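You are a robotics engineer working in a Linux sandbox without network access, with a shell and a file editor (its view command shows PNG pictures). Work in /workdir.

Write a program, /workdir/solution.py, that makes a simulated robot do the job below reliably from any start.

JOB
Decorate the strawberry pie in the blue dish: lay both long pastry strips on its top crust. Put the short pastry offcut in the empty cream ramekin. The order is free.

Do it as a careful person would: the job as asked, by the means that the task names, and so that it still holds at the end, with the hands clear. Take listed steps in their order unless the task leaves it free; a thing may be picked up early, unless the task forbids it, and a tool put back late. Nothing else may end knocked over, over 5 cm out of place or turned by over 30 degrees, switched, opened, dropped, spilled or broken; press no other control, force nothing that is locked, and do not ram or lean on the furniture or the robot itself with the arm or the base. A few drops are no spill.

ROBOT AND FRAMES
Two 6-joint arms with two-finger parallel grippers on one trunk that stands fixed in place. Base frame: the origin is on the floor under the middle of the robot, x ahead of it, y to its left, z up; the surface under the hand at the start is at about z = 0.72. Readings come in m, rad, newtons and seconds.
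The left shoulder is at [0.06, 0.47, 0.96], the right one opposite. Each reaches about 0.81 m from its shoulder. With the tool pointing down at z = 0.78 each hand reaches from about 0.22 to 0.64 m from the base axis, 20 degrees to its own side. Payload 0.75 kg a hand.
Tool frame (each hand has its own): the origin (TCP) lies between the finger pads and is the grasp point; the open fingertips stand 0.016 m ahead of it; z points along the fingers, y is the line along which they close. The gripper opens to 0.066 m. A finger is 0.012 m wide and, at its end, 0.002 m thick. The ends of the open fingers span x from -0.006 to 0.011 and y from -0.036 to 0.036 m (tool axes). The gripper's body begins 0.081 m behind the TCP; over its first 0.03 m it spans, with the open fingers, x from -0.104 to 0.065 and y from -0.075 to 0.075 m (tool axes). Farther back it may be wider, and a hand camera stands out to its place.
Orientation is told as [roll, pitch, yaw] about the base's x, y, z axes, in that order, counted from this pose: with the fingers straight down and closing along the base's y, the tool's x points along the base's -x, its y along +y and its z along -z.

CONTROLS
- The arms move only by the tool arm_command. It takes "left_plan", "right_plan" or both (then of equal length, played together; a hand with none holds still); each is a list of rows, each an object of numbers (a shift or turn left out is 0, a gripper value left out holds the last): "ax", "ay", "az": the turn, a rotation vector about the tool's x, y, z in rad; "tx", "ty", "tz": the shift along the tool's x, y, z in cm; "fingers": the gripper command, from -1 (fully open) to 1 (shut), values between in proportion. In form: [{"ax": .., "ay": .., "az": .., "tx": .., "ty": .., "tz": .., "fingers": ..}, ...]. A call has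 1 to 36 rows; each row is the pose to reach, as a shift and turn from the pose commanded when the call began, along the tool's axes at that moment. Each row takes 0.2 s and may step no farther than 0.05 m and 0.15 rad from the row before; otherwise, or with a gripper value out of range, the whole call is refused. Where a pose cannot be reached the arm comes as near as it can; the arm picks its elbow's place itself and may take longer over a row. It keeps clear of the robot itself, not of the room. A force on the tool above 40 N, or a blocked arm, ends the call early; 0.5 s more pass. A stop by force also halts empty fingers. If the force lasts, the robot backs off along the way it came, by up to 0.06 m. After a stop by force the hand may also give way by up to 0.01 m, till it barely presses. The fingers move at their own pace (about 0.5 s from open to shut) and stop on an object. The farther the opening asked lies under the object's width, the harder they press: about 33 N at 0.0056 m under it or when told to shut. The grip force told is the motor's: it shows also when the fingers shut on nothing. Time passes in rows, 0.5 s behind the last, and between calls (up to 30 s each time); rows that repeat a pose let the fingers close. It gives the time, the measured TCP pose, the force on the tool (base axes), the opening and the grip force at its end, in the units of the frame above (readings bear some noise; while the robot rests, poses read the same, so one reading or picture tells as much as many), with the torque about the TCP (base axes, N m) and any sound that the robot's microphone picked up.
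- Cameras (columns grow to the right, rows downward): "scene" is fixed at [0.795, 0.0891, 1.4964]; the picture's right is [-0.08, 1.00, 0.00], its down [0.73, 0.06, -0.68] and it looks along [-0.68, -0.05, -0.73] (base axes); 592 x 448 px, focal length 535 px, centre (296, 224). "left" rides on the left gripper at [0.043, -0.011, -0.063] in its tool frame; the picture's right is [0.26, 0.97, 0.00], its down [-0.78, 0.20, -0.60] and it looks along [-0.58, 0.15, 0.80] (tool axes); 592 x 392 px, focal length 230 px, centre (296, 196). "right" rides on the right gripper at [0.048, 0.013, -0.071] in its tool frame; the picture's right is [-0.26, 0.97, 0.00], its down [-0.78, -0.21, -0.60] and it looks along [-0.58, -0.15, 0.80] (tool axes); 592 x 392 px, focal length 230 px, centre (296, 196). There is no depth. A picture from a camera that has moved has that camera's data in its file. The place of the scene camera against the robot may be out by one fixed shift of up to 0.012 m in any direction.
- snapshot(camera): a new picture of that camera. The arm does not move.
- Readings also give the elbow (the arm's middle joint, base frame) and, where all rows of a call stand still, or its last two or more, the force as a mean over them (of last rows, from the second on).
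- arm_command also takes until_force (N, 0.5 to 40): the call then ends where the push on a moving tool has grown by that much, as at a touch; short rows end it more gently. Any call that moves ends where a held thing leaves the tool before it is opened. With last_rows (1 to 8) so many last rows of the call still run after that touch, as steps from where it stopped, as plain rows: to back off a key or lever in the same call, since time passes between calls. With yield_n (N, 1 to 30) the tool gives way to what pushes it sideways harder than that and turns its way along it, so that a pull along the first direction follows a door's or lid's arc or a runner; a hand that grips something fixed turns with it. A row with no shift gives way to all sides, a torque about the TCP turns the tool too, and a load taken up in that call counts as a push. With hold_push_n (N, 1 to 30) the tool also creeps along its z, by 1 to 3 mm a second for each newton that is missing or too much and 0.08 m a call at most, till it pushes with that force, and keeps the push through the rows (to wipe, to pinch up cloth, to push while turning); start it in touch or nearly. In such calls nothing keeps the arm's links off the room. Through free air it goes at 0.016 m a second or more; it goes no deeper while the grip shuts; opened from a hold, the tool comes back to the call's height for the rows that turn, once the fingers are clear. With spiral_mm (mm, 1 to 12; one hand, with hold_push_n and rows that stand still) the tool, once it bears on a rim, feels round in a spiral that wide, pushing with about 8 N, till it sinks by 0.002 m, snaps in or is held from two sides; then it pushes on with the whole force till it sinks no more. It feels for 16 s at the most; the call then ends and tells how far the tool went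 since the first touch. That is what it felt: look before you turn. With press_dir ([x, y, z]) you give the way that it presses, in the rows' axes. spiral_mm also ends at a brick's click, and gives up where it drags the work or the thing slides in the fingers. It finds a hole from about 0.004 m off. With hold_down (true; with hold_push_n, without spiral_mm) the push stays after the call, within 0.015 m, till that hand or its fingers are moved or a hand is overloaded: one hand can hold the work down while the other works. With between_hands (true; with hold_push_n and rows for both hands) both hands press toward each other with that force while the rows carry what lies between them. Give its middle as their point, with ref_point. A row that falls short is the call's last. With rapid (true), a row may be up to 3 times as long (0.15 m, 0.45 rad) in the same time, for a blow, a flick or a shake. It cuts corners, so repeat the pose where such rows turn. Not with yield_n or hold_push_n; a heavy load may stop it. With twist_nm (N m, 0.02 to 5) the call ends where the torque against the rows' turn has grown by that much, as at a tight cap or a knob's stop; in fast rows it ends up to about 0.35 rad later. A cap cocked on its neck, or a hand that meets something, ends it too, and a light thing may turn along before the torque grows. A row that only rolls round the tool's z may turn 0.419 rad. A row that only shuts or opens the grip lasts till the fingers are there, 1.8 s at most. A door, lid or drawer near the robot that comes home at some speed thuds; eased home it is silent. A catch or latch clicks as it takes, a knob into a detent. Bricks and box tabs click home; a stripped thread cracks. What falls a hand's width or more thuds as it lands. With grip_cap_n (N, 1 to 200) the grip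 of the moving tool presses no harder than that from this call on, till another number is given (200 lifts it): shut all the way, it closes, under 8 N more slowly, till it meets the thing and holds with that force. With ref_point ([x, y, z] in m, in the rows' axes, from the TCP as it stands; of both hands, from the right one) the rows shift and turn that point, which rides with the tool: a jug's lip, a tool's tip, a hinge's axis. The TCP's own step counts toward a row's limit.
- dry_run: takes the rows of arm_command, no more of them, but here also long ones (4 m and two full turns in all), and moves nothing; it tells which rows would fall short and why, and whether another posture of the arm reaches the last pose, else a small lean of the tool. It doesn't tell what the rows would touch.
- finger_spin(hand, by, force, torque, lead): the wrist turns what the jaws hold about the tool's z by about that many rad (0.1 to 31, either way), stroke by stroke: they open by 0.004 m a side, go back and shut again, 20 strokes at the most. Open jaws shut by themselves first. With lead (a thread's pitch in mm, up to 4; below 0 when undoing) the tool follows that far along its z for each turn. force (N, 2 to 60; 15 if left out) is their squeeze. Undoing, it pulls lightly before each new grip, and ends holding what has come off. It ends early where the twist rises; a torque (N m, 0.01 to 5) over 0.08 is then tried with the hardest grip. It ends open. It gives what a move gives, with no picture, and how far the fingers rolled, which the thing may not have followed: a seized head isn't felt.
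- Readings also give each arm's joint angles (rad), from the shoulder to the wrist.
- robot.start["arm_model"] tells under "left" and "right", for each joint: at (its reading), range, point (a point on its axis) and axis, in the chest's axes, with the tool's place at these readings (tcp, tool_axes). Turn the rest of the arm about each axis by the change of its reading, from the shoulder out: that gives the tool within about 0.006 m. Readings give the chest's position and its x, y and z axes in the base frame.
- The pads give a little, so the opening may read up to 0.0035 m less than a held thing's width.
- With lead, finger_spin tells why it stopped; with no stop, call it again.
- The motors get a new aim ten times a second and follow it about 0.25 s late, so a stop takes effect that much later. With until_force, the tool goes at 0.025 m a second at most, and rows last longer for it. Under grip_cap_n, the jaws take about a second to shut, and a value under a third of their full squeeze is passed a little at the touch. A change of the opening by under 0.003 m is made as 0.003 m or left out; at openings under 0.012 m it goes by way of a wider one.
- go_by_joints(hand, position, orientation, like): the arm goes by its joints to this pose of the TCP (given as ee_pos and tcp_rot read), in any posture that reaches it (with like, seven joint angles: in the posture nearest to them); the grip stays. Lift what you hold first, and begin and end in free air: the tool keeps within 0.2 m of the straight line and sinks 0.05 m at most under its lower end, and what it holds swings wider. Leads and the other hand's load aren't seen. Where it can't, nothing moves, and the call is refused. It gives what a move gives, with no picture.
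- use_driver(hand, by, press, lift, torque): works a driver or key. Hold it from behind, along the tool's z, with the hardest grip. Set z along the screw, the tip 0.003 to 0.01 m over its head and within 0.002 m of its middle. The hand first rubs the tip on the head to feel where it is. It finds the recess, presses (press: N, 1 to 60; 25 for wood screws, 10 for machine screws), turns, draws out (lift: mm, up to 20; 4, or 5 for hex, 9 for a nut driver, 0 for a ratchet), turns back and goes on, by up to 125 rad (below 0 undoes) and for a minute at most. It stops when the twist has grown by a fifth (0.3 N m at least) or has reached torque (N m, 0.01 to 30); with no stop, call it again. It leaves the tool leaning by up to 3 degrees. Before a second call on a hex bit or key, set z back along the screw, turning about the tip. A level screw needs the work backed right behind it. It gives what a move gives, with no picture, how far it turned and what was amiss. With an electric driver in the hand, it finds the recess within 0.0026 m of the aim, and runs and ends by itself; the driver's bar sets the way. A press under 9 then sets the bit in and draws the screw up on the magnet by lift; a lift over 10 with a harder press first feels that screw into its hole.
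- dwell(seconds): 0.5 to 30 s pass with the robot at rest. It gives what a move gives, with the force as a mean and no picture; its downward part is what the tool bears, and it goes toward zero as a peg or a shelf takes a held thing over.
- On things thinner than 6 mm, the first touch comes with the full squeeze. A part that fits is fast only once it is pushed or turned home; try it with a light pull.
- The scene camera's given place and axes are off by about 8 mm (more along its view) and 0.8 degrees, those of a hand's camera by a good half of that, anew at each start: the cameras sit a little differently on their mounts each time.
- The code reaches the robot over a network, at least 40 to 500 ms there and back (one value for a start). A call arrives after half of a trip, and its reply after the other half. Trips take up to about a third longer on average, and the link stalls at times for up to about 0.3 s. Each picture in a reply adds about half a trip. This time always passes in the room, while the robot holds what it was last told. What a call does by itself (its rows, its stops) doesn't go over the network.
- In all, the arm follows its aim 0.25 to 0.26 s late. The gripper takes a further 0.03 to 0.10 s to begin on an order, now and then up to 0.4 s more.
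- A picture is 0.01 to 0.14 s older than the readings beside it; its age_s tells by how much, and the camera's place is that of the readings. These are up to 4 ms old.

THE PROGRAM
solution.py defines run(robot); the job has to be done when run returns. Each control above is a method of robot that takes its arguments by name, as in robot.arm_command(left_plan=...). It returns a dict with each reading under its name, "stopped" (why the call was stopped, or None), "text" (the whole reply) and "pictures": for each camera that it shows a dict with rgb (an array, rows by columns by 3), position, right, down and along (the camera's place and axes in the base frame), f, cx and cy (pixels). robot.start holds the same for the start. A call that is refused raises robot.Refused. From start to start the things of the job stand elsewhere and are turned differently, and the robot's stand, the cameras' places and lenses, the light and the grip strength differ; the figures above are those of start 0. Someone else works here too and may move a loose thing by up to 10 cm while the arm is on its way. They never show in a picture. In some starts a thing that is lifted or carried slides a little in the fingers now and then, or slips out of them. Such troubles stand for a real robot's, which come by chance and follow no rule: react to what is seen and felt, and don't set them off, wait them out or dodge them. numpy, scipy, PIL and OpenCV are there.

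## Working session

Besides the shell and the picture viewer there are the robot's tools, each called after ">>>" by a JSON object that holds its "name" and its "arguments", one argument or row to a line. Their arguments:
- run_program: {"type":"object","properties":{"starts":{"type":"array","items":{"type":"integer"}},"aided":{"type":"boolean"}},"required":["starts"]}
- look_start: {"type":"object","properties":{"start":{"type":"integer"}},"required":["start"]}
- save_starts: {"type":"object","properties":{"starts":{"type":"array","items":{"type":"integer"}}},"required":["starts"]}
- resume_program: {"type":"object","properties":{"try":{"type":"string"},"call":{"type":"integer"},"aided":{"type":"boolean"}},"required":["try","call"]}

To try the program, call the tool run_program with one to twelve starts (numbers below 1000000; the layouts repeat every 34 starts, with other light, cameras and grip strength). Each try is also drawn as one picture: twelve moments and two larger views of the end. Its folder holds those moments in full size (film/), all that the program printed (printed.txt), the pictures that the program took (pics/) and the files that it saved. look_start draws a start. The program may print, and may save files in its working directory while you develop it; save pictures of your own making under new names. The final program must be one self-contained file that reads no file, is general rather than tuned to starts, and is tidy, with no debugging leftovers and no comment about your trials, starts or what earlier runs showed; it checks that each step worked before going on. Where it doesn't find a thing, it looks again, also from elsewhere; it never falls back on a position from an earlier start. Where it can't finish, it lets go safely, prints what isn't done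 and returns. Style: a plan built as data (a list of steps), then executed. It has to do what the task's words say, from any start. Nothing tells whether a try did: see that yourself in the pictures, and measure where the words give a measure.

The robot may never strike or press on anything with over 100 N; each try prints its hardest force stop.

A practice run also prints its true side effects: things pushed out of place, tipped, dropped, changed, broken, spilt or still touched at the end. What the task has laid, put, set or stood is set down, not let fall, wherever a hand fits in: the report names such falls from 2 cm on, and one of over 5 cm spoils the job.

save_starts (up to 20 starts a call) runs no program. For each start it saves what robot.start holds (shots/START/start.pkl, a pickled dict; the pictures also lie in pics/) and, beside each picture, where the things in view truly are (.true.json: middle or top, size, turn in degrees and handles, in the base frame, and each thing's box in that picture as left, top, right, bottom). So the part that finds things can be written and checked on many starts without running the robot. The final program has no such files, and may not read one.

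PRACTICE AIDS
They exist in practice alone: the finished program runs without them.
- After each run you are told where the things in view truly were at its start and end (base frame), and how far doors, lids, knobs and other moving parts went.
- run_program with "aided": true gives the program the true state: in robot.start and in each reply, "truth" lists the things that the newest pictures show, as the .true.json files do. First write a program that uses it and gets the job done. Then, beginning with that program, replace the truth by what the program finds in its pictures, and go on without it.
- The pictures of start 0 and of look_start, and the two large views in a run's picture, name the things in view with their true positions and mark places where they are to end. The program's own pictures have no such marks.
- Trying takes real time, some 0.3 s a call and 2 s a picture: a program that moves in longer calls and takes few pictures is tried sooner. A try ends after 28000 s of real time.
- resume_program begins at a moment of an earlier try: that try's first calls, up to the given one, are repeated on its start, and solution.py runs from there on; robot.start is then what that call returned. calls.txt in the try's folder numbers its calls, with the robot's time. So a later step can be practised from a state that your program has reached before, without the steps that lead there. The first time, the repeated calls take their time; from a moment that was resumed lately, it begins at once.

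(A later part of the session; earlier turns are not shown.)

```bash
cd /workdir; cat dev/src/b_arm.py
```

```text
# ------------------------------------------------------------------------------------- reaching

SHOULDERS = {"left": np.array([0.06, 0.47, 0.96]), "right": np.array([0.06, -0.47, 0.96])}
PARKING = {"left": np.array([0.27, 0.40, 0.97]), "right": np.array([0.27, -0.40, 0.97])}
PLATFORM_FRONT, PLATFORM_TOP = 0.18, 0.833
EASY_REACH, FULL_REACH = 0.545, 0.592
LEVEL_LEAN = 0.03  # the finger ends are level at this lean
# In the tool's axes: the wrist, and the outermost corners of the gripper's body.
WRIST = np.array([0.0, 0.0, -0.2])
BODY = np.array([[x, side * y, z] for side in (-1, 1) for x, y, z in (
    (0.03, 0.075, -0.075), (-0.03, 0.075, -0.075), (0.065, 0.025, -0.07), (-0.12, 0.025, -0.081))])
HEADINGS = np.radians(np.arange(0, 360, 10))
LEANS = np.radians(np.arange(-21, 46, 3))


@dataclass(frozen=True)
class Stance:
    """How a hand stands: the fingers close across the heading and lean forward along it."""
    heading: float
    lean: float
    strain: float = 0.0


def tool_axes(heading, lean):
    angles = np.stack(np.broadcast_arrays(np.negative(lean), heading), axis=-1)
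    return Rotation.from_euler("yz", angles).as_matrix() @ POINTING_DOWN


def bearing(hand, xy):
    offset = np.asarray(xy)[..., :2] - SHOULDERS[hand][:2]
    return np.arctan2(offset[..., 1], offset[..., 0])


def strain(hand, tip, headings, leans, vessels):
    """Rate how hard stances are at a place: 0 is easy, infinite is out of reach or in collision."""
    axes = tool_axes(headings, leans)
    reach = distance(tip + axes @ (WRIST - TIP), SHOULDERS[hand])
    roll = abs(wrap(headings - bearing(hand, tip)))
    body = tip + (BODY - TIP) @ axes.transpose(0, 2, 1)
    room = np.minimum(body[..., 2] - TABLE, np.maximum(body[..., 0] - PLATFORM_FRONT, body[..., 2] - PLATFORM_TOP))
    for vessel, xy in vessels.items():
        room = np.minimum(room, np.maximum(distance(body[..., :2], xy) - vessel.radius - 0.015,
                                           body[..., 2] - vessel.rim - 0.013))
    room = room.min(axis=1)
    cost = (np.maximum(reach - EASY_REACH, 0) / 0.03) ** 2 + ((leans - LEVEL_LEAN) / 0.2) ** 2 \
        + (roll / 2) ** 2 + (np.maximum(0.03 - room, 0) / 0.01) ** 2
    return np.where((reach < FULL_REACH) & (room > 0.004) & (roll < 2.6), cost, np.inf)


def best_stance(hand, tip, vessels, headings=HEADINGS, penalties=0.0):
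    """Choose the easiest stance at a place from among some headings, each with its penalty."""
    index, leans = grid(np.arange(len(headings)), LEANS).reshape(-1, 2).T
    headings, penalties = (np.broadcast_to(values, len(headings))[index.astype(int)] for values in (headings, penalties))
    costs = strain(hand, tip, headings, leans, vessels) + penalties
    best, outward = costs.argmin(), bearing(hand, tip)
    return Stance(outward + wrap(headings[best] - outward), leans[best], costs[best])


def gripping_stance(hand, piece, vessels):
    """Choose the stance for taking a piece across its width; the short offcut allows some skew."""
    skews = np.radians([-20, -10, 0, 10, 20] if piece.kind == "offcut" else [0])
    headings = np.concatenate([piece.angle + skews, piece.angle + np.pi + skews])
    return best_stance(hand, at_height(piece.xy, TABLE), vessels, headings, np.tile((skews / 0.2) ** 2, 2))


def grip_row(opening):
    return {"fingers": float(1 - 2 * opening / FULL_OPENING)}


class Setback(Exception):
    """A step did not work, so the table has to be surveyed again."""


class Arm:
    """One arm with its hand and camera. The joints are soft, so every move goes by the readings."""

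    def __init__(self, robot, hand):
        self.robot, self.hand = robot, hand
        self.reading = robot.start
        self.error = np.eye(3)
        self.stance = Stance(0.0, 0.0)
        self.home = self.tip
        self.load = None
        shift, quality = fit_camera_mount(View(robot.start["pictures"][hand]), self.tcp, self.axes, self.opening)
        self.mount = shift if quality > 0.35 else np.zeros(3)
        self.look(robot.start["pictures"][hand])

    @property
    def tcp(self):
        return np.array(self.reading[f"{self.hand}_ee_pos"])

    @property
    def read_axes(self):
        return Rotation.from_euler("xyz", self.reading[f"{self.hand}_tcp_rot"]).as_matrix() @ POINTING_DOWN

    @property
    def axes(self):
        """The tool's true axes: the read ones, with the error that the camera has shown."""
        return self.read_axes @ self.error

    @property
    def tip(self):
        return self.tcp + self.axes @ TIP

    @property
    def opening(self):
        return self.reading[f"{self.hand}_gripper_width"]

    def look(self, picture=None, level=True):
        """Take a picture, and level both it and the tool's axes by the table where that shows."""
        view = View(picture or self.robot.snapshot(camera=self.hand)["pictures"][self.hand])
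        view.position += self.read_axes @ self.mount
        view.swing(self.axes @ self.read_axes.T, self.tcp)
        tilt = fit_table_tilt(view) if level else None
        if tilt is not None:
            error = self.read_axes.T @ tilt @ self.axes
            if np.linalg.norm(turn_vector(error)) < 0.16:
                self.error = error
                view.swing(tilt, self.tcp)
        return view

    def play(self, rows):
        """Run rows; soft pastry comes and goes in the grip's sense, so only other stops count."""
        self.reading = self.robot.arm_command(**{f"{self.hand}_plan": rows})
        if self.reading["stopped"] and "left the tool" not in self.reading["stopped"]:
            raise Setback(f"the {self.hand} hand ran into something")

    def command(self, shift=(0, 0, 0), twist=(0, 0, 0), pace=0.03, opening=None):
        """Shift the aim (base axes) and turn it (tool axes) by at most `pace` in each row."""
        shift = self.read_axes.T @ shift
        count = max(1, np.linalg.norm(shift) / pace, np.linalg.norm(twist) / min(0.14, 5 * pace))
        count = min(int(np.ceil(count)), 36)
        grip = {} if opening is None else grip_row(opening)
        self.play([dict(zip(("tx", "ty", "tz", "ax", "ay", "az"), (share * np.r_[100 * shift, twist]).tolist()), **grip)
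                   for share in np.arange(1, count + 1) / count])

    def move(self, tip, stance=None, within=0.01, pace=0.03, opening=None):
        """Take the finger ends straight to a place, and make up for what the soft joints leave."""
        stance = stance or self.stance
        if abs(stance.heading - self.stance.heading) > 2.4:
            halfway = Stance((stance.heading + self.stance.heading) / 2, (stance.lean + self.stance.lean) / 2)
            self.move((tip + self.tip) / 2, halfway, 0.05, pace, opening)
        self.stance = stance
        axes = tool_axes(stance.heading, stance.lean)
        for _ in range(4):
            twist = self.error @ turn_vector(self.axes.T @ axes)
            if distance(tip, self.tip) < within and np.linalg.norm(twist) < 0.02 + 2 * within:
                return
            self.command(tip - axes @ TIP - self.tcp, twist, pace, opening)
        if distance(tip, self.tip) > within + 0.02:
            raise Setback(f"the {self.hand} hand did not get to {np.round(tip, 2)}")

    def rise(self, height, pace=0.03):
        """Draw the hand back along its fingers, but no more than upward, to at least that height."""
        gain = height - self.tip[2]
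        if gain > 0.015:
            back = min(gain, 0.08) * np.tan(self.stance.lean) * direction(self.stance.heading)
            self.move(at_height(self.tip[:2] - back, height), within=0.015, pace=pace)

    def travel(self, tip, stance, pace=0.03, opening=None):
        """Go to a place over the top of everything that stands on the table."""
        self.rise(TRAVEL_HEIGHT, pace)
        if distance(tip[:2], self.tip[:2]) > 0.04 or abs(stance.heading - self.stance.heading) > 0.3:
            self.move(at_height(tip[:2], max(tip[2], TRAVEL_HEIGHT)), stance, 0.025, pace, opening)
        self.move(tip, stance, pace=pace, opening=opening)

    def lower(self, xy, height):
        """Creep down over a place, to a height or till the fingers are held up; tell if they were."""
        axes = tool_axes(self.stance.heading, self.stance.lean)
        stalls = 0
        for _ in range(40):
            before = self.tip
            if before[2] < height + 0.0015:
                break
            sideways = np.clip(0.7 * (xy - before[:2]), -0.004, 0.004) * (stalls == 0)
            down = np.clip(0.6 * (before[2] - max(height, TABLE + 0.003)), 0.002, 0.01)
            self.command(np.r_[sideways, -down], 0.3 * self.error @ turn_vector(self.axes.T @ axes))
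            stalls = stalls + 1 if before[2] - self.tip[2] < 0.0005 else 0
            if stalls >= (2 if self.tip[2] < max(height, TABLE) + 0.007 else 8):
                return True
        return False

    def set_opening(self, opening):
        """Move the fingers to an opening; tell if they got there."""
        for _ in range(2):
            self.play([grip_row(opening)] * 2)
            if abs(self.opening - opening) < 0.003:
                return True
        return False

    def pinch(self, opening):
        """Close the fingers to an opening by small steps, since a quick pinch frays the pastry."""
        for _ in range(3):
            stages = [stage for stage in opening + np.array([3, 2, 1, 0]) * 0.0035 if stage < self.opening - 0.002]
            if not stages:
                return
            self.play([grip_row(stage) for stage in np.repeat(stages, 2)])

    def has_pastry(self):
        """Tell if pastry hangs at the fingers; it has to show against two patches of the table."""
        for again in (False, True):
            if again:
                self.move(self.tip + at_height(-0.03 * direction(self.stance.heading + np.pi / 2), 0.0), within=0.015)
            share = pastry_at_fingers(self.look(level=False), self.tcp, self.axes, self.opening)
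            print(f"  share {share:.2f} open {self.opening * 1000:.1f}")
            if share < 0.08:
                return False
        return True
```

```bash
cd /workdir; cat dev/src/c_job.py
```

```text
# ---------------------------------------------------------------------------------------- steps

GOALS = {"offcut": RAMEKIN, "strip": PIE}
WANTED = {"offcut": 1, "strip": 2}
ROUNDS, SETBACKS_PER_KIND = 8, 4
# Where the left hand looks for what the scene camera does not show; the right hand mirrors it.
LOOKOUTS = np.array([[0.28, 0.14, TABLE + 0.2], [0.28, 0.42, TABLE + 0.2], [0.45, 0.2, TABLE + 0.2]])
APPROACH_OPENING = 0.026
LANE_OFFSET = 0.03  # of each strip from the middle of the pie
# A hanging strip is drawn out flat as it comes down: (distance from its place, height).
LAYING_PATH = ((0.02, 0.048), (0.004, 0.028), (0.0, 0.016))
UPRIGHT = Stance(0.0, 0.0)


@dataclass(frozen=True)
class Step:
    """One entry of the plan: a method of Job, the hand, and the piece as it lies or is to lie."""
    action: str
    hand: str
    piece: Piece


@dataclass(frozen=True)
class Load:
    """What a hand holds: the piece as it lay, and how far ahead of its middle it is pinched."""
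    piece: Piece
    offset: float


class Job:
    def __init__(self, robot):
        self.robot = robot
        self.arms = {hand: Arm(robot, hand) for hand in SHOULDERS}
        self.scene = View(robot.start["pictures"]["scene"])
        self.vessels = {}
        self.loose = []
        self.laid = dict.fromkeys(WANTED, 0)
        self.setbacks = dict.fromkeys(WANTED, 0)
        self.lane_heading = None

    # ---- surveying

    def look_at_scene(self):
        self.scene = View(self.robot.snapshot(camera="scene")["pictures"]["scene"])
        return self.scene

    def take_in(self, view, area, least_score):
        """Add to the map what a view shows within an area and the map still lacks."""
        for vessel in {PIE, RAMEKIN} - set(self.vessels):
            xy = find_vessel(view, vessel, area, least_score)
            if xy is not None:
                self.vessels[vessel] = xy
        for piece in find_pieces(view, area, 0.0015, 0.007):
            apart = all(distance(piece.xy, xy) > vessel.radius + 0.01 for vessel, xy in self.vessels.items())
            if piece.clear and apart and all(distance(piece.xy, other.xy) > 0.055 for other in self.loose):
                self.loose.append(piece)

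    def map_is_complete(self):
        missing = sum(WANTED.values()) - sum(self.laid.values())
        return missing == 0 or len(self.vessels) == 2 and len(self.loose) >= missing

    def survey(self):
        """Map the vessels and the loose pastry; the hands look about if something is missing."""
        for arm in self.arms.values():
            arm.travel(arm.home, UPRIGHT, opening=FULL_OPENING)
        self.vessels, self.loose = {}, []
        self.take_in(self.look_at_scene(), WORK_AREA, 0.45)
        for lookout in LOOKOUTS:
            for hand, arm in self.arms.items():
                if not self.map_is_complete():
                    self.clear_way_for(hand)
                    arm.travel(lookout * np.sign(SHOULDERS[hand]), UPRIGHT)
                    self.take_in(arm.look(), around(arm.tip[:2] + [0.1, 0], 0.24), 0.6)
        self.name_pieces()

    def name_pieces(self):
        """Tell the offcut from the strips, and take back the count of any piece that lies loose."""
        self.loose = sorted(self.loose, key=lambda piece: piece.area)[-sum(WANTED.values()):]
        if self.loose:
            signs = (self.loose[0].small, not self.laid["offcut"], len(self.loose) > WANTED["strip"] - self.laid["strip"])
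            kinds = ["offcut"] * int(sum(signs) >= 2) + ["strip"] * WANTED["strip"]
            self.loose = [replace(piece, kind=kind) for piece, kind in zip(self.loose, kinds)]
        for kind, wanted in WANTED.items():
            self.laid[kind] = min(self.laid[kind], wanted - sum(piece.kind == kind for piece in self.loose))

    # ---- planning

    def plan(self):
        pieces = [piece for piece in self.loose if self.setbacks[piece.kind] < SETBACKS_PER_KIND]
        return [step for piece in sorted(pieces, key=lambda piece: self.setbacks[piece.kind]) for step in self.route(piece)]

    def route(self, piece):
        """Return the easiest steps that take a piece to its goal, or none if there is no way."""
        goal = GOALS[piece.kind]
        if goal not in self.vessels:
            return []
        taking = {hand: gripping_stance(hand, piece, self.vessels).strain for hand in self.arms}
        laying = {hand: best_stance(hand, at_height(self.vessels[goal], goal.floor), self.vessels).strain
                  for hand in self.arms}
        hand = min(self.arms, key=lambda hand: taking[hand] + laying[hand])
        if np.isfinite(taking[hand] + laying[hand]):
            return [Step("pick_up", hand, piece), Step("lay_in_goal", hand, piece)]
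        giver, taker = min(taking, key=taking.get), min(laying, key=laying.get)
        passed = self.passing_place(piece, giver, taker) if np.isfinite(taking[giver] + laying[taker]) else None
        if passed is None:
            return []
        return [Step("pick_up", giver, piece), Step("lay_on_table", giver, passed),
                Step("pick_up", taker, passed), Step("lay_in_goal", taker, passed)]

    def passing_place(self, piece, giver, taker):
        """Find how to lay a piece on the bare table so that both hands reach it."""
        spots = find_bare_table(self.scene, piece.xy, 0.004)
        farther = np.maximum(*(distance(spots, shoulder[:2]) for shoulder in SHOULDERS.values()))
        options = [replace(piece, xy=xy, angle=angle)
                   for xy in spots[np.argsort(farther)[:120:6]] for angle in HEADINGS[:len(HEADINGS) // 2]]
        costs = [self.laying_stance(giver, option).strain + gripping_stance(taker, option, self.vessels).strain
                 for option in options]
        return options[np.argmin(costs)] if np.isfinite(costs).any() else None

    def laying_stance(self, hand, piece):
        return best_stance(hand, at_height(piece.xy, TABLE), self.vessels, [piece.angle, piece.angle + np.pi])

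    # ---- acting

    def execute(self, step):
        try:
            self.clear_way_for(step.hand)
            getattr(self, step.action)(self.arms[step.hand], step.piece)
        except Setback:
            self.setbacks[step.piece.kind] += 1
            raise

    def clear_way_for(self, hand):
        for other, arm in self.arms.items():
            if other != hand and distance(arm.tip, PARKING[other]) > 0.03:
                arm.travel(PARKING[other], UPRIGHT)

    def put_back_loads(self):
        for arm in self.arms.values():
            if arm.load:
                self.lay_on_table(arm, arm.load.piece)

    # ---- taking a piece

    def see_piece(self, view, piece, within):
        """Find a piece again: one of its size within that distance, or else any right at its place."""
        def unlike(other):
            return other.small != (piece.kind == "offcut")

        found = [other for other in find_pieces(view, around(piece.xy, within + 0.06), 0.0007, 0.007)
                 if distance(other.xy, piece.xy) < (min(within, 0.035) if unlike(other) or not other.clear else within)]
        if not found:
            raise Setback(f"the {piece.kind} is not where it was")
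        return replace(min(found, key=lambda other: distance(other.xy, piece.xy) + 0.1 * unlike(other)), kind=piece.kind)

    def hover_over_piece(self, arm, piece):
        """Come down over a piece by stages, finding it anew each time; return it and the last view."""
        heights = [0.11, 0.04]
        for _ in range(6):
            stance = gripping_stance(arm.hand, piece, self.vessels)
            if not np.isfinite(stance.strain):
                raise Setback(f"the {piece.kind} is out of the {arm.hand} hand's reach")
            height = heights.pop(0)
            tip = at_height(piece.xy - (height * np.tan(stance.lean) + 0.01) * direction(stance.heading), TABLE + height)
            if heights or abs(stance.heading - arm.stance.heading) > 0.6:
                arm.travel(tip, stance, opening=APPROACH_OPENING)
            else:
                arm.move(tip, stance, 0.006)
            view = arm.look()
            before, piece = piece, self.see_piece(view, piece, 0.145)
            if distance(before.xy, piece.xy) > (0.06 if heights else 0.025):
                heights = [0.11, 0.04]
            elif not heights:
                return piece, view
        raise Setback(f"the {piece.kind} does not stay in place")

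    def pick_up(self, arm, piece):
        """Pinch a piece across its width and lift it, a little tighter after each miss."""
        for misses in range(3):
            piece, view = self.hover_over_piece(arm, piece)
            ahead = direction(arm.stance.heading)
            offset = 0.0
            if piece.kind == "strip":
                # Just off the middle, so that one end hangs lower, and away from the gap under it.
                offsets = spread(0.016, 0.001)
                offset = -np.copysign(0.005, offsets[room_from_gaps(view, piece.xy + offsets[:, None] * ahead).argmin()])
            spot = piece.xy + (offset + 0.005 * np.sin(arm.stance.lean)) * ahead
            arm.move(at_height(spot, TABLE + 0.016), within=0.005, pace=0.015)
            spot, width = self.see_piece(arm.look(level=False), piece, 0.02).section(spot, arm.stance.heading)
            if not arm.lower(spot, TABLE - 0.012) or arm.tip[2] > TABLE + 0.012:
                raise Setback("the fingers did not come to rest on the table")
            arm.command(0.008 * UP)  # only takes the weight off the fingers, as the joints are soft
            arm.pinch(min(0.002 + 0.355 * width, 0.0075) - 0.0005 * misses)
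            print(f"## {piece.kind} {arm.hand} lean {np.degrees(arm.stance.lean):.0f} A{piece.area * 1e6:.0f} W{width * 1000:.1f} w{arm.opening * 1000:.1f} z{(arm.tip[2] - TABLE) * 1000:.0f}")
            arm.load = Load(piece, offset)
            arm.command(0.06 * UP, pace=0.01)
            arm.rise(TRAVEL_HEIGHT, 0.02)
            if arm.has_pastry():
                return
            arm.load = None
        raise Setback(f"the {piece.kind} did not come up")

    # ---- laying it down

    def see_vessel(self, arm, vessel, level):
        """Find a vessel again from the hand, or else with the scene camera; tell if the hand saw it."""
        xy = find_vessel(arm.look(level=level), vessel, around(self.vessels[vessel], 0.14))
        from_hand = xy is not None
        if not from_hand:
            xy = find_vessel(self.look_at_scene(), vessel, WORK_AREA)
        if xy is None:
            raise Setback(f"the {vessel.name} is not where it was")
        self.vessels[vessel] = xy
        return from_hand

    def hover_over_vessel(self, arm, vessel):
        """Bring the hand over the place in a vessel that the next piece gets, and return that place."""
        heights = [CARRY_HEIGHT] if vessel is PIE else [TRAVEL_HEIGHT, vessel.rim + 0.035, vessel.rim + 0.012]
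        stage = 0
        for _ in range(10):
            before, stance = self.place_in(arm, vessel)
            arm.rise(heights[stage], 0.02)
            arm.move(at_height(before, heights[stage]), stance, 0.008, 0.025)
            from_hand = self.see_vessel(arm, vessel, level=vessel is not PIE and stage < 2)
            xy, _ = self.place_in(arm, vessel)
            if not from_hand or distance(before, xy) > 0.045:
                stage = 0
            elif stage + 1 < len(heights):
                stage += 1
            elif vessel is PIE or distance(before, xy) < 0.006:
                return xy
        raise Setback(f"the {arm.hand} hand did not get over the {vessel.name}")

    def place_in(self, arm, vessel):
        """Return the place and the stance for the next piece; the strips lie side by side."""
        xy, headings = self.vessels[vessel], HEADINGS
        if vessel is PIE:
            if self.lane_heading is None:
                self.lane_heading = self.easiest_stance(arm, at_height(xy, vessel.floor), headings).heading
            xy = xy + LANE_OFFSET * (-1) ** self.laid["strip"] * direction(self.lane_heading + np.pi / 2)
            headings = self.lane_heading + np.array([0, np.pi])
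        return xy, self.easiest_stance(arm, at_height(xy, vessel.floor), headings)

    def easiest_stance(self, arm, tip, headings):
        stance = best_stance(arm.hand, tip, self.vessels, headings, (wrap(headings - arm.stance.heading) / 1.5) ** 2)
        if not np.isfinite(stance.strain):
            raise Setback(f"the {arm.hand} hand does not reach {np.round(tip, 2)}")
        return stance

    def lay_in_goal(self, arm, piece):
        vessel = GOALS[piece.kind]
        for attempt in range(4):
            self.set_down(arm, self.hover_over_vessel(arm, vessel), vessel, wipe=attempt > 0)
            if self.has_let_go(arm):
                self.laid[piece.kind] += 1
                return
        raise Setback(f"the {piece.kind} clings to the fingers")

    def lay_on_table(self, arm, piece):
        """Lay the load on the middle of a slat, as near as can be to how the piece is to lie."""
        stance = self.laying_stance(arm.hand, piece)
        for attempt in range(4):
            arm.travel(at_height(piece.xy, TRAVEL_HEIGHT), stance, 0.02)
            places = cells_of(around(piece.xy, 0.028), 0.002).reshape(-1, 2)
            xy = places[(room_from_gaps(arm.look(), places) - 0.2 * distance(places, piece.xy)).argmax()]
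            self.set_down(arm, xy, BARE_TABLE, wipe=attempt > 0)
            if self.has_let_go(arm):
                return
        raise Setback(f"the {piece.kind} clings to the fingers")

    def set_down(self, arm, xy, vessel, wipe):
        """Lower the load till it lies on a vessel's floor or on the table, open wide and rise."""
        floor = vessel.floor
        ahead, offset = direction(arm.stance.heading), arm.load.offset
        spot = xy + offset * ahead
        if offset:
            first, *others = [at_height(spot - np.sign(offset) * back * ahead, floor + height) for back, height in LAYING_PATH]
            arm.move(first, within=0.006, pace=0.02)
            for waypoint in others:
                arm.command(waypoint - arm.tip, pace=0.006)
        elif vessel is BARE_TABLE:
            arm.move(at_height(spot, floor + 0.03), within=0.006, pace=0.02)
        arm.lower(spot, floor + 0.006 + 0.005 * abs(np.sin(arm.stance.lean)))
        print(f"## down {(arm.tip[2] - floor) * 1000:.0f} miss {distance(arm.tip[:2], spot) * 1000:.0f}")
        if arm.tip[2] > floor + 0.025:
            raise Setback("the fingers were held up on their way down")
        arm.look(level=False)
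        arm.set_opening(vessel.release)
        if wipe:
            for stroke in (0.015, -0.03, 0.015):
                arm.command(at_height(stroke * ahead, 0.0), pace=0.008)
        arm.move(at_height(arm.tip[:2], floor + 0.05), pace=0.01)
        arm.look(level=False)

    def has_let_go(self, arm):
        """Check that the fingers are empty, over the bare table from which the load was taken."""
        piece = arm.load.piece
        arm.rise(CARRY_HEIGHT)
        arm.travel(at_height(piece.xy, CARRY_HEIGHT), gripping_stance(arm.hand, piece, self.vessels))
        if arm.has_pastry():
            arm.set_opening(0.016)
            return False
        arm.load = None
        return True

    def report(self):
        for kind, wanted in WANTED.items():
            if self.laid[kind] < wanted:
                print(f"Not done: {wanted - self.laid[kind]} of {wanted} {kind}(s) not placed at the {GOALS[kind].name}.")


def run(robot):
    job = Job(robot)
    for rounds_left in reversed(range(ROUNDS + 1)):
        try:
            job.put_back_loads()
            job.survey()
            plan = job.plan() if rounds_left else []
            if not plan:
                break
            for step in plan:
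                job.execute(step)
        except (Setback, robot.Refused) as setback:
            print(f"Setback: {setback}.")
    job.report()
```

```bash
cd /workdir; cat dev/src/a_see.py
```

```text
"""Lay two pastry strips on the pie's top crust and put the offcut in the cream ramekin.

The scene camera gives a rough map, from which a plan (a list of steps) is built. Each step is
steered and checked with the hand's own camera. After the plan, or after a step that failed, the
table is surveyed anew and whatever is still to do is planned again.

Units are metres and radians, in the base frame unless the tool's axes are named.
"""
from dataclasses import dataclass, replace

import cv2
import numpy as np
from scipy.ndimage import grey_closing, map_coordinates
from scipy.spatial.transform import Rotation

TABLE = 0.72
PASTRY_TOP = TABLE + 0.003
SLAT_PITCHES = (0.04, 0.065)
TRAVEL_HEIGHT = TABLE + 0.125
CARRY_HEIGHT = TABLE + 0.15  # lets a hanging strip clear the pie's rim
WORK_AREA = ((0.14, -0.75), (0.95, 0.75))

UP = np.array([0.0, 0.0, 1.0])
POINTING_DOWN = np.diag([-1.0, 1.0, -1.0])
FULL_OPENING = 0.066
# In the tool's axes: the point between the finger ends, and the edge of one finger end (with y
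# counted outward from its pad).
TIP = np.array([0.003, 0.0, 0.016])
FINGER_EDGE = np.array([[0.0112, 0.0060, 0.0020], [0.0078, 0.0005, 0.0160],
                        [-0.0019, 0.0004, 0.0165], [-0.0096, 0.0026, 0.0005]])


@dataclass(frozen=True)
class Vessel:
    """A round thing that takes pastry; rim and floor are heights in the base frame."""
    name: str
    radius: float
    rim: float
    floor: float
    foot_radius: float  # 0 where the side differs in colour from the top
    release: float  # how wide the fingers may open in it


PIE = Vessel("pie", radius=0.124, rim=TABLE + 0.054, floor=TABLE + 0.055, foot_radius=0.0, release=0.05)
RAMEKIN = Vessel("ramekin", radius=0.0445, rim=TABLE + 0.044, floor=TABLE + 0.006, foot_radius=0.04, release=0.032)
BARE_TABLE = Vessel("table", radius=0.0, rim=TABLE, floor=TABLE, foot_radius=0.0, release=FULL_OPENING)


@dataclass
class Piece:
    """A piece of pastry that lies loose; it is clear where bare table was seen all round it."""
    xy: np.ndarray
    angle: float
    area: float
    clear: bool
    cells: np.ndarray
    kind: str = None

    @property
    def small(self):
        return self.area < 680e-6

    def section(self, spot, heading):
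        """Return the middle and the width of the piece where fingers at a spot close on it."""
        across = direction(heading + np.pi / 2)
        apart = abs((self.cells - spot) @ direction(heading))
        low, high = np.percentile((self.cells[apart < apart.min() + 0.005] - spot) @ across, [5, 95])
        return spot + across * (low + high) / 2, (high - low) / 0.9


# ------------------------------------------------------------------------------------- geometry

def unit(vectors):
    return vectors / np.linalg.norm(vectors, axis=-1, keepdims=True)


def direction(angle):
    return np.stack([np.cos(angle), np.sin(angle)], axis=-1)


def wrap(angle, period=2 * np.pi):
    return (angle + period / 2) % period - period / 2


def distance(a, b):
    return np.linalg.norm(np.subtract(a, b), axis=-1)


def turn(vector):
    return Rotation.from_rotvec(vector).as_matrix()


def turn_vector(matrix):
    return Rotation.from_matrix(matrix).as_rotvec()


def at_height(xy, z):
    return np.concatenate([xy, np.full(np.shape(xy)[:-1] + (1,), z)], axis=-1)


def grid(*ranges):
    return np.stack(np.meshgrid(*ranges, indexing="ij"), axis=-1)


def spread(half, step):
    return np.arange(-round(half / step), round(half / step) + 1) * step


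def around(xy, half):
    return np.asarray(xy) - half, np.asarray(xy) + half


def cells_of(area, step):
    (x0, y0), (x1, y1) = area
    return grid(np.arange(x0, x1, step), np.arange(y0, y1, step))


def disc(diameter, step):
    size = int(diameter / step) | 1
    return cv2.getStructuringElement(cv2.MORPH_ELLIPSE, (size, size))


# --------------------------------------------------------------------------------------- seeing

class View:
    """A picture with its camera's pose, split into lightness, yellowness and redness."""

    def __init__(self, picture):
        self.rgb = np.asarray(picture["rgb"], np.uint8)
        self.position = np.array(picture["position"], float)
        self.axes = np.column_stack([picture[name] for name in ("right", "down", "along")])
        self.focal = picture["f"]
        self.centre = np.array([picture["cx"], picture["cy"]]) - 0.5
        smooth = cv2.GaussianBlur(self.rgb.astype(np.float32), (0, 0), 0.7)
        red, green, blue = cv2.split(np.log(smooth + 10))
        self.light = smooth.mean(axis=2) / max(np.percentile(smooth.mean(axis=2), 95), 1.0)
        self.yellow = green - blue
        self.red = red - green

    def swing(self, rotation, pivot):
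        self.position = pivot + rotation @ (self.position - pivot)
        self.axes = rotation @ self.axes

    def pixels(self, points):
        local = (points - self.position) @ self.axes
        return self.centre + self.focal * local[..., :2] / np.maximum(local[..., 2:], 1e-4)

    def rays(self, pixels):
        return unit(at_height((pixels - self.centre) / self.focal, 1.0) @ self.axes.T)

    def sample(self, image, points, outside=0.0):
        return read_pixels(image, self.pixels(points), outside)


def read_pixels(image, pixels, outside=0.0):
    return map_coordinates(image, [pixels[..., 1], pixels[..., 0]], order=1, cval=outside)


def fit_camera_mount(view, tcp, axes, opening):
    """Find how far a hand camera sits from its told place, from where it sees the finger ends.

    Returns the shift in the tool's axes and how clearly the fingers stood out (0 to 1).
    """
    shares = np.linspace(0.1, 0.9, 9)[:, None]
    points, normals = [], []
    for side in (-1, 1):
        edge = tcp + ((FINGER_EDGE + [0, opening / 2, 0]) * [1, side, 1]) @ axes.T
        for start, end in zip(edge, edge[1:]):
            along = unit(view.pixels(end) - view.pixels(start))
            points.extend(start + shares * (end - start))
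            normals.extend([side * np.array([-along[1], along[0]])] * len(shares))
    points, normals = np.array(points), np.array(normals)
    shade = np.log(view.light + 0.05)
    best = np.zeros(3)
    for half, step, band in ((0.012, 0.001, 2.5), (0.0015, 0.00025, 1.2)):
        across = spread(half, step)
        shifts = best + grid(across, across, 2 * across).reshape(-1, 3) @ view.axes.T
        pixels = view.pixels(points - shifts[:, None])
        contrast = read_pixels(shade, pixels + band * normals) - read_pixels(shade, pixels - band * normals)
        scores = np.tanh(contrast).mean(axis=1)
        best = shifts[scores.argmax()]
    return axes.T @ best, scores.max()


def fit_table_tilt(view):
    """Return the turn that makes the table level in this view, or None if too little of it shows.

    The gaps between the slats are parallel, which gives the slope along them, and evenly
    spaced, which gives the slope across them.
    """
    lines = cv2.createLineSegmentDetector().detect(cv2.cvtColor(view.rgb, cv2.COLOR_RGB2GRAY))[0]
    if lines is None:
        return None
    ends = lines.reshape(-1, 2, 2)
    rays = view.rays(ends)
    lengths, middles = distance(ends[:, 0], ends[:, 1]), unit(rays.sum(axis=1))
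    height = view.position[2] - TABLE
    near = (lengths > 18) & (-middles[:, 2] > height / np.hypot(height, 0.38))
    if near.sum() < 12:
        return None
    lengths, middles, normals = lengths[near], middles[near], unit(np.cross(rays[near, 0], rays[near, 1]))

    def agreement(ways):
        miss = (ways @ normals.T) / np.sqrt(1.001 - (ways @ middles.T) ** 2)
        return np.exp(-(miss / 0.012) ** 2)

    bearing, slope = grid(np.arange(0, np.pi, 0.009), spread(0.2, 0.009)).reshape(-1, 2).T
    ways = unit(np.column_stack([direction(bearing), slope]))
    along = ways[(agreement(ways) @ lengths).argmax()]
    for _ in range(4):
        along = np.linalg.eigh((normals.T * agreement(along) * lengths ** 2) @ normals)[1][:, 0]
    gaps = agreement(along) > 0.2
    if gaps.sum() < 12 or lengths[gaps].sum() < 1500:
        return None

    across = unit(np.cross(UP, along))
    up = np.cross(along, across)
    angles = np.arctan2(middles[gaps] @ across, -middles[gaps] @ up)
    dark_side = np.sign(np.cross(normals[gaps], middles[gaps]) @ along)
    weights = np.sqrt(lengths[gaps]) / np.sqrt(lengths[gaps]).sum()
    slope, pitch = grid(spread(0.2, 0.002), np.geomspace(*SLAT_PITCHES, 150)).reshape(-1, 2).T
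    phases = np.exp(2j * np.pi * height * np.tan(angles - slope[:, None]) / pitch[:, None])
    evenness = sum(np.abs(phases @ (weights * (dark_side == side))) for side in (-1, 1))
    if evenness.max() < 0.85:
        return None
    slope = slope[evenness.argmax()]
    return turn(np.cross(up * np.cos(slope) - across * np.sin(slope), UP))


def room_from_gaps(view, places):
    """Tell how far each of some neighbouring places lies from the middle of a gap between slats."""
    middle, steps = places.mean(axis=0), spread(0.1, 0.001)
    ways = direction(np.radians(np.arange(0, 180, 1.5)))
    frames = np.stack([ways, ways[:, ::-1] * [-1, 1]], axis=1)
    points = middle + grid(steps, spread(0.08, 0.008)) @ frames[:, None]
    shade = np.log(view.sample(view.light, at_height(points, TABLE)) + 0.05)
    depths = np.minimum(grey_closing(shade, (1, 13, 1)) - shade, 0.7).mean(axis=2)
    best = depths.var(axis=1).argmax()
    pitches = np.linspace(*SLAT_PITCHES, 100)
    waves = np.exp(2j * np.pi * steps / pitches[:, None]) @ np.maximum(depths[best] - np.median(depths[best]), 0) ** 2
    pitch, wave = pitches[abs(waves).argmax()], waves[abs(waves).argmax()]
    return abs(wrap((places - middle) @ ways[best] - np.angle(wave) / (2 * np.pi) * pitch, pitch))


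def find_pieces(view, area, step, narrowest):
    """Find the loose pastry in an area: small patches, yellower than the plain top around them."""
    cells = cells_of(area, step)
    points = at_height(cells, PASTRY_TOP)
    light, yellow, red = (view.sample(image, points) for image in (view.light, view.yellow, view.red))
    seen = light > 0.16
    if not seen.any():
        return []
    usual = np.median(yellow[seen])
    coded = np.clip(np.where(seen, yellow - usual, 0) * 400 + 128, 0, 255).astype(np.uint8)
    ground = usual + (cv2.medianBlur(coded, int(0.05 / step) | 1).astype(float) - 128) / 400
    excess = yellow - ground
    pastry = (seen & (excess > 0.09) & (red < 0.35)).astype(np.uint8)
    cores = cv2.morphologyEx(pastry, cv2.MORPH_OPEN, disc(0.7 * narrowest, step))
    count, labels = cv2.connectedComponents(pastry & cv2.dilate(cores, disc(0.018, step)))
    pieces = []
    for label in range(1, count):
        patch = (labels == label) & (cores > 0)
        size = patch.sum() * step ** 2
        if not 0.028 * narrowest < size < 1600e-6:
            continue
        offsets = cells[patch] - cells[patch].mean(axis=0)
        axis = np.linalg.eigh(offsets.T @ offsets)[1][:, 1]
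        length, width = np.ptp(offsets @ axis) + step, np.ptp(offsets @ [-axis[1], axis[0]]) + step
        if not 0.016 < length < 0.095 or width > 0.032 or size < narrowest * length:
            continue
        halo = [cv2.dilate(patch.astype(np.uint8), disc(span, step)) > 0 for span in (0.008, 0.028)]
        ring = halo[1] & ~halo[0]
        plain = ring & seen & (yellow < np.median(yellow[patch]) - 0.08) & (red < np.median(red[patch]) + 0.1)
        if plain.sum() > max(0.8 * (ring & seen).sum(), 0.3 * ring.sum()) and np.median(excess[patch]) > 0.115:
            on_table = 0.9 < np.median(light[ring]) / np.median(light[patch]) < 1.3
            pieces.append(Piece(cells[patch].mean(axis=0), np.arctan2(axis[1], axis[0]), size,
                                on_table and plain.sum() > 0.92 * ring.sum(), cells[patch]))
    return pieces


def find_bare_table(view, near, step):
    """Return the places around a piece of pastry that have 6 cm of bare table on every side."""
    cells = cells_of(around(near, 0.4), step)
    points = at_height(cells, TABLE)
    light, yellow, red = (view.sample(image, points) for image in (view.light, view.yellow, view.red))
    sample = (abs(distance(cells, near) - 0.04) < 0.015) & (light > 0.16)
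    bare = (light > 0.45 * np.median(light[sample])) & (yellow < np.median(yellow[sample]) + 0.06) \
        & (red < np.median(red[sample]) + 0.06)
    bare = cv2.morphologyEx(bare.astype(np.uint8), cv2.MORPH_CLOSE, disc(0.016, step))
    return cells[cv2.erode(bare, disc(0.12, step), borderValue=0) > 0]


def pastry_at_fingers(view, tcp, axes, opening):
    """Tell if pastry shows right beside a finger end, against the table beyond it."""
    beside = grid(np.linspace(0.006, 0.016, 11), spread(0.008, 0.001), [0.017]).reshape(-1, 3)
    table = np.median(view.yellow[view.light > 0.7])
    shares = []
    for side in (-1, 1):
        points = tcp + (beside + [0, side * opening / 2, 0]) @ axes.T
        shares.append(np.mean((view.sample(view.yellow, points) > table + 0.1) & (view.sample(view.light, points) > 0.12)))
    return max(shares)


def outline_scores(view, vessel, centres, band):
    """Tell for each centre how well a yellowish outline of the vessel's shape stands there."""
    normals = direction(np.linspace(0, 2 * np.pi, 48, endpoint=False))
    edge = centres[:, None] + vessel.radius * normals
    if vessel.foot_radius:
        eye, scale = view.position[:2], (view.position[2] - vessel.rim) / (view.position[2] - TABLE)
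        foot = eye + (centres[:, None] + vessel.foot_radius * normals - eye) * scale
        edge = np.where(((foot - edge) * normals).sum(axis=-1, keepdims=True) > 0, foot, edge)
    lit = np.where((view.light > 0.2) & (view.red < 0.35), view.yellow, np.nan)
    surroundings = lit if vessel.foot_radius else view.yellow
    inside, middle, outside = (view.sample(image, at_height(edge + offset * normals, vessel.rim), np.nan)
                               for image, offset in ((lit, -band), (lit, -0.5 * vessel.radius), (surroundings, band)))
    contrast = np.tanh((np.fmin(inside, middle + 0.03) - outside) / 0.12)
    seen = ~np.isnan(inside + outside)
    return np.where(seen, contrast, 0).sum(axis=1) / np.maximum(seen.sum(axis=1), 0.35 * len(normals)) \
        * (0.7 + 0.3 * seen.mean(axis=1))


def find_vessel(view, vessel, area, least_score=0.45):
    """Return the middle of the pie or the ramekin within an area, or None."""
    band = 0.003 + 0.05 * vessel.radius
    centres = cells_of(area, 0.006).reshape(-1, 2)
    best = centres[outline_scores(view, vessel, centres, band + 0.002).argmax()]
    centres = cells_of(around(best, 0.008), 0.001).reshape(-1, 2)
    scores = outline_scores(view, vessel, centres, band)
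    top = scores > scores.max() - 0.03
    return centres[top].mean(axis=0) if scores.max() > least_score else None
```

```bash
cd /workdir; cat dev/src/w6.py; echo ------; cat dev/src/bn.py; echo -----; cat dev/src/z_dev.py; echo ----; cat dev/src/w5.py
```

```text
class Bare(Arm):
    def __init__(s, robot, hand):
        s.robot, s.hand, s.reading, s.error, s.mount, s.load = robot, hand, robot.start, np.eye(3), np.zeros(3), None
        a = s.read_axes; s.stance = Stance(np.arctan2(-a[0, 1], a[1, 1]), 0.0)
def run(robot):
    robot.start = robot.arm_command(left_plan=[dict(tx=0.0)])
    arm = min((Bare(robot, h) for h in SHOULDERS), key=lambda a: a.tip[2]); home = arm.tip
    def st():
        T = [t for t in robot.snapshot(camera=arm.hand)["truth"] if t["name"] in ("pastry strip", "pastry offcut")]
        t = max(T, key=lambda t: t["top_z"]); c = np.array(t["corners"])
        return t["top_z"] > arm.tip[2] - 0.01, f"(L{distance(c[:, None], c).max()*1000:.0f} c{t['centre'][2]*1000-720:.0f})"
    def rapid(rows): arm.reading = robot.arm_command(**{arm.hand + "_plan": rows}, rapid=True)
    def down(h): arm.command(at_height(home[:2], TABLE + h + 0.008) - arm.tip, pace=0.01); arm.lower(home[:2], TABLE + h)
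    def up(): arm.move(home, pace=0.01)
    stuck, txt = st(); out = [txt]
    for m in METHODS:
        if not stuck: break
        t0 = arm.reading["time"]
        if m == "flutter": arm.play([grip_row(w) for w in (0.024, 0.032) * 12])
        if m == "lowflutter": down(0.004); arm.play([grip_row(w) for w in (0.02, 0.032) * 10]); up()
        if m == "wait": arm.play([{}] * 36)
        if m == "shake": rapid([dict(tz=z) for z in (-4, -4, 0.5, 0.5) * 8] + [{}])
        if m == "sway": rapid([dict(ty=z) for z in (-3, -3, 3, 3) * 8] + [{}])
        if m == "spin": arm.play([dict(az=z) for z in (0.4, 0, -0.4, 0) * 8])
        if m == "slide": down(0.003); arm.play([dict(tx=x) for x in (1, 2, 3, 2, 1, 0, -1, -2, -3, -2, -1, 0) * 2]); up()
        if m == "scrape": down(-0.01); arm.command(0.004 * UP); arm.play([dict(ty=x) for x in (1, 2, 2, 1, 0, -1, -2, -2, -1, 0) * 2]); up()
        if m == "repinch": down(0.001); arm.play([grip_row(0.012)] * 2 + [grip_row(0.04)] * 2); up()
        if m == "tap": down(0.006); arm.play([dict(tz=z) for z in (1.5, 1.5, -2.5, -2.5) * 4]); up()
        stuck, txt = st(); out.append(f"{m}{arm.reading['time']-t0:.0f}s{txt}{'-' if stuck else '+'}")
    print(*out)
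------


ALL_LEANS = LEANS; REPEAT = 1
class Bench(Job):
    def state(s, arm, kind):
        r = s.robot.snapshot(camera=arm.hand)
        T = [t for t in r["truth"] if t["name"] == "pastry " + kind]
        if not T: return None
        t = min(T, key=lambda t: distance(t["centre"][:2], arm.tip[:2])); c = np.array(t["corners"])
        return dict(c=np.array(t["centre"]), top=t["top_z"], L=distance(c[:, None], c).max(), tip=arm.tip, w=arm.opening, t=arm.reading["time"])
    def touch(s, arm, piece, off=0.005, unload=0.008):
        piece, view = s.hover_over_piece(arm, piece)
        ahead = direction(arm.stance.heading); offsets = spread(0.016, 0.001)
        gap = offsets[room_from_gaps(view, piece.xy + offsets[:, None] * ahead).argmin()]
        offset = -np.copysign(off, gap)
        spot = piece.xy + (offset + 0.005 * np.sin(arm.stance.lean)) * ahead
        arm.move(at_height(spot, TABLE + 0.016), within=0.005, pace=0.015)
        spot, width = s.see_piece(arm.look(level=False), piece, 0.02).section(spot, arm.stance.heading)
        arm.lower(spot, TABLE - 0.012)
        if unload: arm.command(unload * UP)
        return piece, spot, width, offset
def run(robot):
    job = Bench(robot); job.take_in(job.scene, WORK_AREA, 0.45); job.name_pieces(); job.out = []
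    job.rng = np.random.default_rng(int(abs(robot.start["left_ee_pos"][0]) * 1e4) + SEED)
    far = max(job.loose, key=lambda p: p.xy[0] * (p.kind == "strip"))
    for piece in job.loose:
        name = "o" if piece.kind == "offcut" else "B" if piece is far else "A"
        if name not in NAMES: continue
        hand = job.route(piece)[0].hand; arm = job.arms[hand]
        for job.round in range(REPEAT):
            try:
                job.clear_way_for(hand); trial(job, arm, piece, name)
            except Setback as e: print("##", name, "SETBACK", e); break
            if job.out[-1]["res"] == "stuck": break
            piece = replace(piece, xy=job.out[-1]["xy"])
        arm.rise(TRAVEL_HEIGHT)
    _pickle.dump(job.out, open("out.pkl", "wb"))


def close(arm, w, style):
    if style == "fast":
        for _ in range(2):
            if arm.opening > w + 0.002: arm.play([grip_row(w)] * 2)
    else: arm.pinch(w)
def cycle(job, arm, piece, name, P):
    """One pinch, carry, lay on the table and release, with the true state at each stage."""
    global LEANS
    LEANS = np.radians([P["lean"]]) if P.get("lean") is not None else ALL_LEANS
    if not np.isfinite(gripping_stance(arm.hand, piece, job.vessels).strain): LEANS = ALL_LEANS
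    piece, spot, width, offset = job.touch(arm, piece, P.get("off", 0.005) * (name != "o"), P.get("unload", 0.008))
    LEANS = ALL_LEANS
    w = P["w"] if P["w"] > 0 else width + P["w"]
    close(arm, w, P["close"]); z = arm.tip[2]; ahead = direction(arm.stance.heading); across = direction(arm.stance.heading + np.pi / 2)
    R = dict(P, round=job.round, xy=piece.xy, name=name, hand=arm.hand[0], W=width, got=arm.opening, lean=np.degrees(arm.stance.lean), miss=(arm.tip[:2] - spot) @ across); job.out.append(R)
    held = lambda s: s is not None and s["top"] > s["tip"][2] - 0.008 and s["c"][2] > s["tip"][2] - 0.035
    arm.command(0.06 * UP, pace=P.get("lift", 0.01)); arm.command(0.045 * UP, pace=0.02)
    R["s1"] = s = job.state(arm, piece.kind); R["res"] = "miss"
    if held(s):
        side = 0.12 * across * np.sign(-across[0])
        arm.command(np.r_[side, 0], pace=0.025); arm.command(np.r_[-side, 0], pace=0.025); arm.play([{}] * 10)
        R["s2"] = s = job.state(arm, piece.kind); R["res"] = "slip"
        if held(s):
            spot = spot + P.get("shift", 0.0) * ahead
            path = P.get("path", LAYING_PATH) if offset else [(0, 0.02)]
            for back, height in path: arm.command(at_height(spot - np.sign(offset) * back * ahead, z + height) - arm.tip, pace=0.008)
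            arm.lower(spot, z + P["drop"]); R["s3"] = a = job.state(arm, piece.kind)
            release(job, arm, piece, name, P, R, spot, z)
    arm.set_opening(0.05)
def hanging(s): return s is not None and s["top"] > s["tip"][2] - 0.008
def release(job, arm, piece, name, P, R, spot, z):
    across = direction(arm.stance.heading + np.pi / 2)
    arm.set_opening(0.032 if name == "o" else 0.05); R["s4"] = b = job.state(arm, piece.kind)
    arm.move(at_height(spot, z + 0.035), pace=0.01); R["s5"] = s = job.state(arm, piece.kind)
    R["drag"] = (b["c"] - R["s3"]["c"])[:2] @ across; R["res"] = "stuck" if hanging(s) else "ok"
    R["txt"] = f"drag{R['drag']*1000:.0f} L{s['L']*1000:.0f} top{s['top']*1000-720:.0f}"
    if hanging(s):
        for k in range(3):
            arm.play([{}] * 22); s = job.state(arm, piece.kind)
            if not hanging(s): R["res"] = f"stuck{5*k+5}"; break
-----


# ---- development recorder
import pickle as _pickle, time as _time, traceback as _tb
np.set_printoptions(precision=4, suppress=True)
class _Rec:
    def __init__(s, r): s.r = r; s.start = r.start; s.Refused = r.Refused; s.log = [("start", None, r.start)]
    def __getattr__(s, n):
        def f(**k):
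            r = getattr(s.r, n)(**k)
            tag = "/".join(fr.name for fr in _tb.extract_stack()[:-1] if fr.name not in ("<module>", "run", "execute", "f", "command", "look"))
            s.log.append((n, dict(k, tag=tag), r))
            if r.get("stopped") and "left the tool" not in r["stopped"]: print("  STOP", len(s.log) - 1, tag.split("/")[-3:], r["stopped"])
            return r
        return f
_run = run
def run(robot):
    rec = _Rec(robot); t = _time.time()
    try: _run(rec)
    finally:
        print("calls", len(rec.log), "real", round(_time.time() - t)); _pickle.dump(rec.log, open("log.pkl", "wb"))
----

SEED = 3; NAMES = "oAB"; REPEAT = 2
def trial(job, arm, piece, name):
    c = job.rng.choice
    lean = float(c({"o": [2, 20, 35], "A": [2, 9, 20], "B": [2, 2, 9]}[name])); sq = float(c({"o": [2, 3, 4], "A": [3, 4], "B": [3, 4.5, 6]}[name]))
    cycle(job, arm, piece, name, dict(w=-sq / 1000, close="fast", drop=0.004, lean=lean))
```

>>> {"name": "resume_program", "arguments": {
  "try": "runs/021_start2",
  "call": 34,
  "aided": true
}}

```text
start 2: the program ran to its end; ended at 79 s after 8 calls; force stops 0; side effects: none; picture: runs/022_start2/film.png
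truly, at the start (base frame, m): pastry offcut middle [0.379, -0.07, 0.722]; ramekin middle [0.354, -0.291, 0.743], turned -179.0 degrees; pastry strip middle [0.349, 0.028, 0.722]; strawberry pie middle [0.372, 0.337, 0.753]; pastry strip middle [0.449, 0.035, 0.722]; pie dish middle [0.372, 0.334, 0.751], turned 0.0 degrees; baking sheet middle [0.39, 0.33, 0.729], turned 0.0 degrees
truly, at the end (base frame, m): pastry offcut middle [0.4, -0.062, 0.722]; ramekin middle [0.354, -0.291, 0.743], turned -179.0 degrees; pastry strip middle [0.349, 0.028, 0.722]; strawberry pie middle [0.372, 0.337, 0.753]; pastry strip middle [0.449, 0.035, 0.722]; pie dish middle [0.372, 0.334, 0.751], turned 0.0 degrees; baking sheet middle [0.39, 0.33, 0.729], turned 0.0 degrees; glass measuring jug middle [0.8, -0.05, 0.779], turned -90.0 degrees
(L32 c21) flutter11s(L36 c11)- spin8s(L43 c8)- sway8s(L47 c2)+
calls 9 real 52
```

```bash
cd /workdir; ls runs | tail -30
```

```text
016_start24
016_start25
017_start23
018_start1
018_start2
019_start21
019_start24
020_start0
020_start1
020_start11
020_start2
020_start20
020_start21
020_start23
020_start24
020_start3
020_start5
020_start7
020_start9
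021_start0
021_start1
021_start11
021_start2
021_start20
021_start23
021_start24
021_start3
021_start7
021_start9
022_start2
```

>>> {"name": "resume_program", "arguments": {
  "try": "runs/021_start9",
  "call": 33,
  "aided": true
}}

```text
start 9: the program ran to its end; ended at 61 s after 8 calls; force stops 0; side effects: none; picture: runs/023_start9/film.png
truly, at the start (base frame, m): pastry offcut middle [0.379, -0.07, 0.722]; ramekin middle [0.275, -0.206, 0.743], turned -97.0 degrees; pastry strip middle [0.349, 0.028, 0.722]; strawberry pie middle [0.372, 0.337, 0.753]; pastry strip middle [0.449, 0.035, 0.722]; pie dish middle [0.372, 0.334, 0.751], turned 0.0 degrees; baking sheet middle [0.39, 0.33, 0.729], turned 0.0 degrees
truly, at the end (base frame, m): pastry offcut middle [0.397, -0.072, 0.723]; ramekin middle [0.275, -0.206, 0.743], turned -97.0 degrees; pastry strip middle [0.349, 0.028, 0.722]; strawberry pie middle [0.372, 0.337, 0.753]; pastry strip middle [0.449, 0.035, 0.722]; pie dish middle [0.372, 0.334, 0.751], turned 0.0 degrees; baking sheet middle [0.39, 0.33, 0.729], turned 0.0 degrees
(L40 c15) flutter8s(L39 c14)- spin7s(L40 c14)- sway7s(L51 c3)+
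calls 9 real 44
```

>>> {"name": "resume_program", "arguments": {
  "try": "runs/021_start0",
  "call": 81,
  "aided": true
}}

```text
start 0: the program ran to its end; ended at 114 s after 8 calls; force stops 0; side effects: none; picture: runs/024_start0/film.png
truly, at the start (base frame, m): pastry offcut middle [0.379, -0.07, 0.722]; ramekin middle [0.255, -0.263, 0.743], turned -52.0 degrees; pastry strip middle [0.349, 0.028, 0.722]; strawberry pie middle [0.372, 0.337, 0.753]; pastry strip middle [0.449, 0.035, 0.722]; pie dish middle [0.372, 0.334, 0.751], turned 0.0 degrees; baking sheet middle [0.39, 0.33, 0.729], turned 0.0 degrees
truly, at the end (base frame, m): pastry offcut middle [0.359, -0.068, 0.722]; ramekin middle [0.255, -0.263, 0.743], turned -52.0 degrees; pastry strip middle [0.349, 0.028, 0.722]; strawberry pie middle [0.372, 0.337, 0.753]; pastry strip middle [0.45, 0.032, 0.725]; glass measuring jug middle [0.8, -0.05, 0.779], turned -90.0 degrees; baking sheet middle [0.39, 0.33, 0.729], turned 0.0 degrees; pie dish middle [0.372, 0.334, 0.751], turned 0.0 degrees; spatula middle [0.803, -0.234, 0.827], turned -164.0 degrees; glass measuring jug middle [0.807, -0.247, 0.779], turned -58.0 degrees
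(L57 c9) flutter10s(L60 c7)- spin7s(L60 c7)- sway2s(L67 c5)+
calls 9 real 46
```

>>> {"name": "resume_program", "arguments": {
  "try": "runs/021_start20",
  "call": 76,
  "aided": true
}}

```text
start 20: the program ran to its end; ended at 116 s after 10 calls; force stops 0; side effects: none; picture: runs/025_start20/film.png
truly, at the start (base frame, m): pastry offcut middle [0.379, -0.07, 0.722]; ramekin middle [0.286, -0.161, 0.743], turned -35.0 degrees; pastry strip middle [0.349, 0.028, 0.722]; strawberry pie middle [0.372, 0.337, 0.753]; pastry strip middle [0.449, 0.035, 0.722]; pie dish middle [0.372, 0.334, 0.751], turned 0.0 degrees; baking sheet middle [0.39, 0.33, 0.729], turned 0.0 degrees
truly, at the end (base frame, m): pastry offcut middle [0.38, -0.075, 0.722]; ramekin middle [0.286, -0.161, 0.743], turned -35.0 degrees; pastry strip middle [0.349, 0.028, 0.722]; strawberry pie middle [0.372, 0.337, 0.753]; pastry strip middle [0.448, 0.035, 0.726]; baking sheet middle [0.39, 0.33, 0.729], turned 0.0 degrees; pie dish middle [0.372, 0.334, 0.751], turned 0.0 degrees; glass measuring jug middle [0.8, -0.05, 0.779], turned -90.0 degrees; dough ball middle [0.555, -0.668, 0.753]
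(L51 c16) flutter7s(L53 c8)- spin7s(L52 c7)- sway8s(L79 c6)- shake8s(L79 c6)+
calls 11 real 57
```

>>> {"name": "resume_program", "arguments": {
  "try": "runs/020_start0",
  "call": 33,
  "aided": true
}}

```text
start 0: the program ran to its end; ended at 57 s after 6 calls; force stops 0; side effects: none; picture: runs/026_start0/film.png
truly, at the start (base frame, m): pastry offcut middle [0.379, -0.07, 0.722]; ramekin middle [0.255, -0.263, 0.743], turned -52.0 degrees; pastry strip middle [0.349, 0.028, 0.722]; strawberry pie middle [0.372, 0.337, 0.753]; pastry strip middle [0.449, 0.035, 0.722]; pie dish middle [0.372, 0.334, 0.751], turned 0.0 degrees; baking sheet middle [0.39, 0.33, 0.729], turned 0.0 degrees
truly, at the end (base frame, m): pastry offcut middle [0.373, -0.093, 0.723]; ramekin middle [0.255, -0.263, 0.743], turned -52.0 degrees; pastry strip middle [0.349, 0.028, 0.722]; strawberry pie middle [0.372, 0.337, 0.753]; pastry strip middle [0.449, 0.035, 0.722]; pie dish middle [0.372, 0.334, 0.751], turned 0.0 degrees; baking sheet middle [0.39, 0.33, 0.729], turned 0.0 degrees; glass measuring jug middle [0.8, -0.05, 0.779], turned -90.0 degrees
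(L40 c35) flutter8s(L41 c39)- spin8s(L38 c3)+
calls 7 real 60
```

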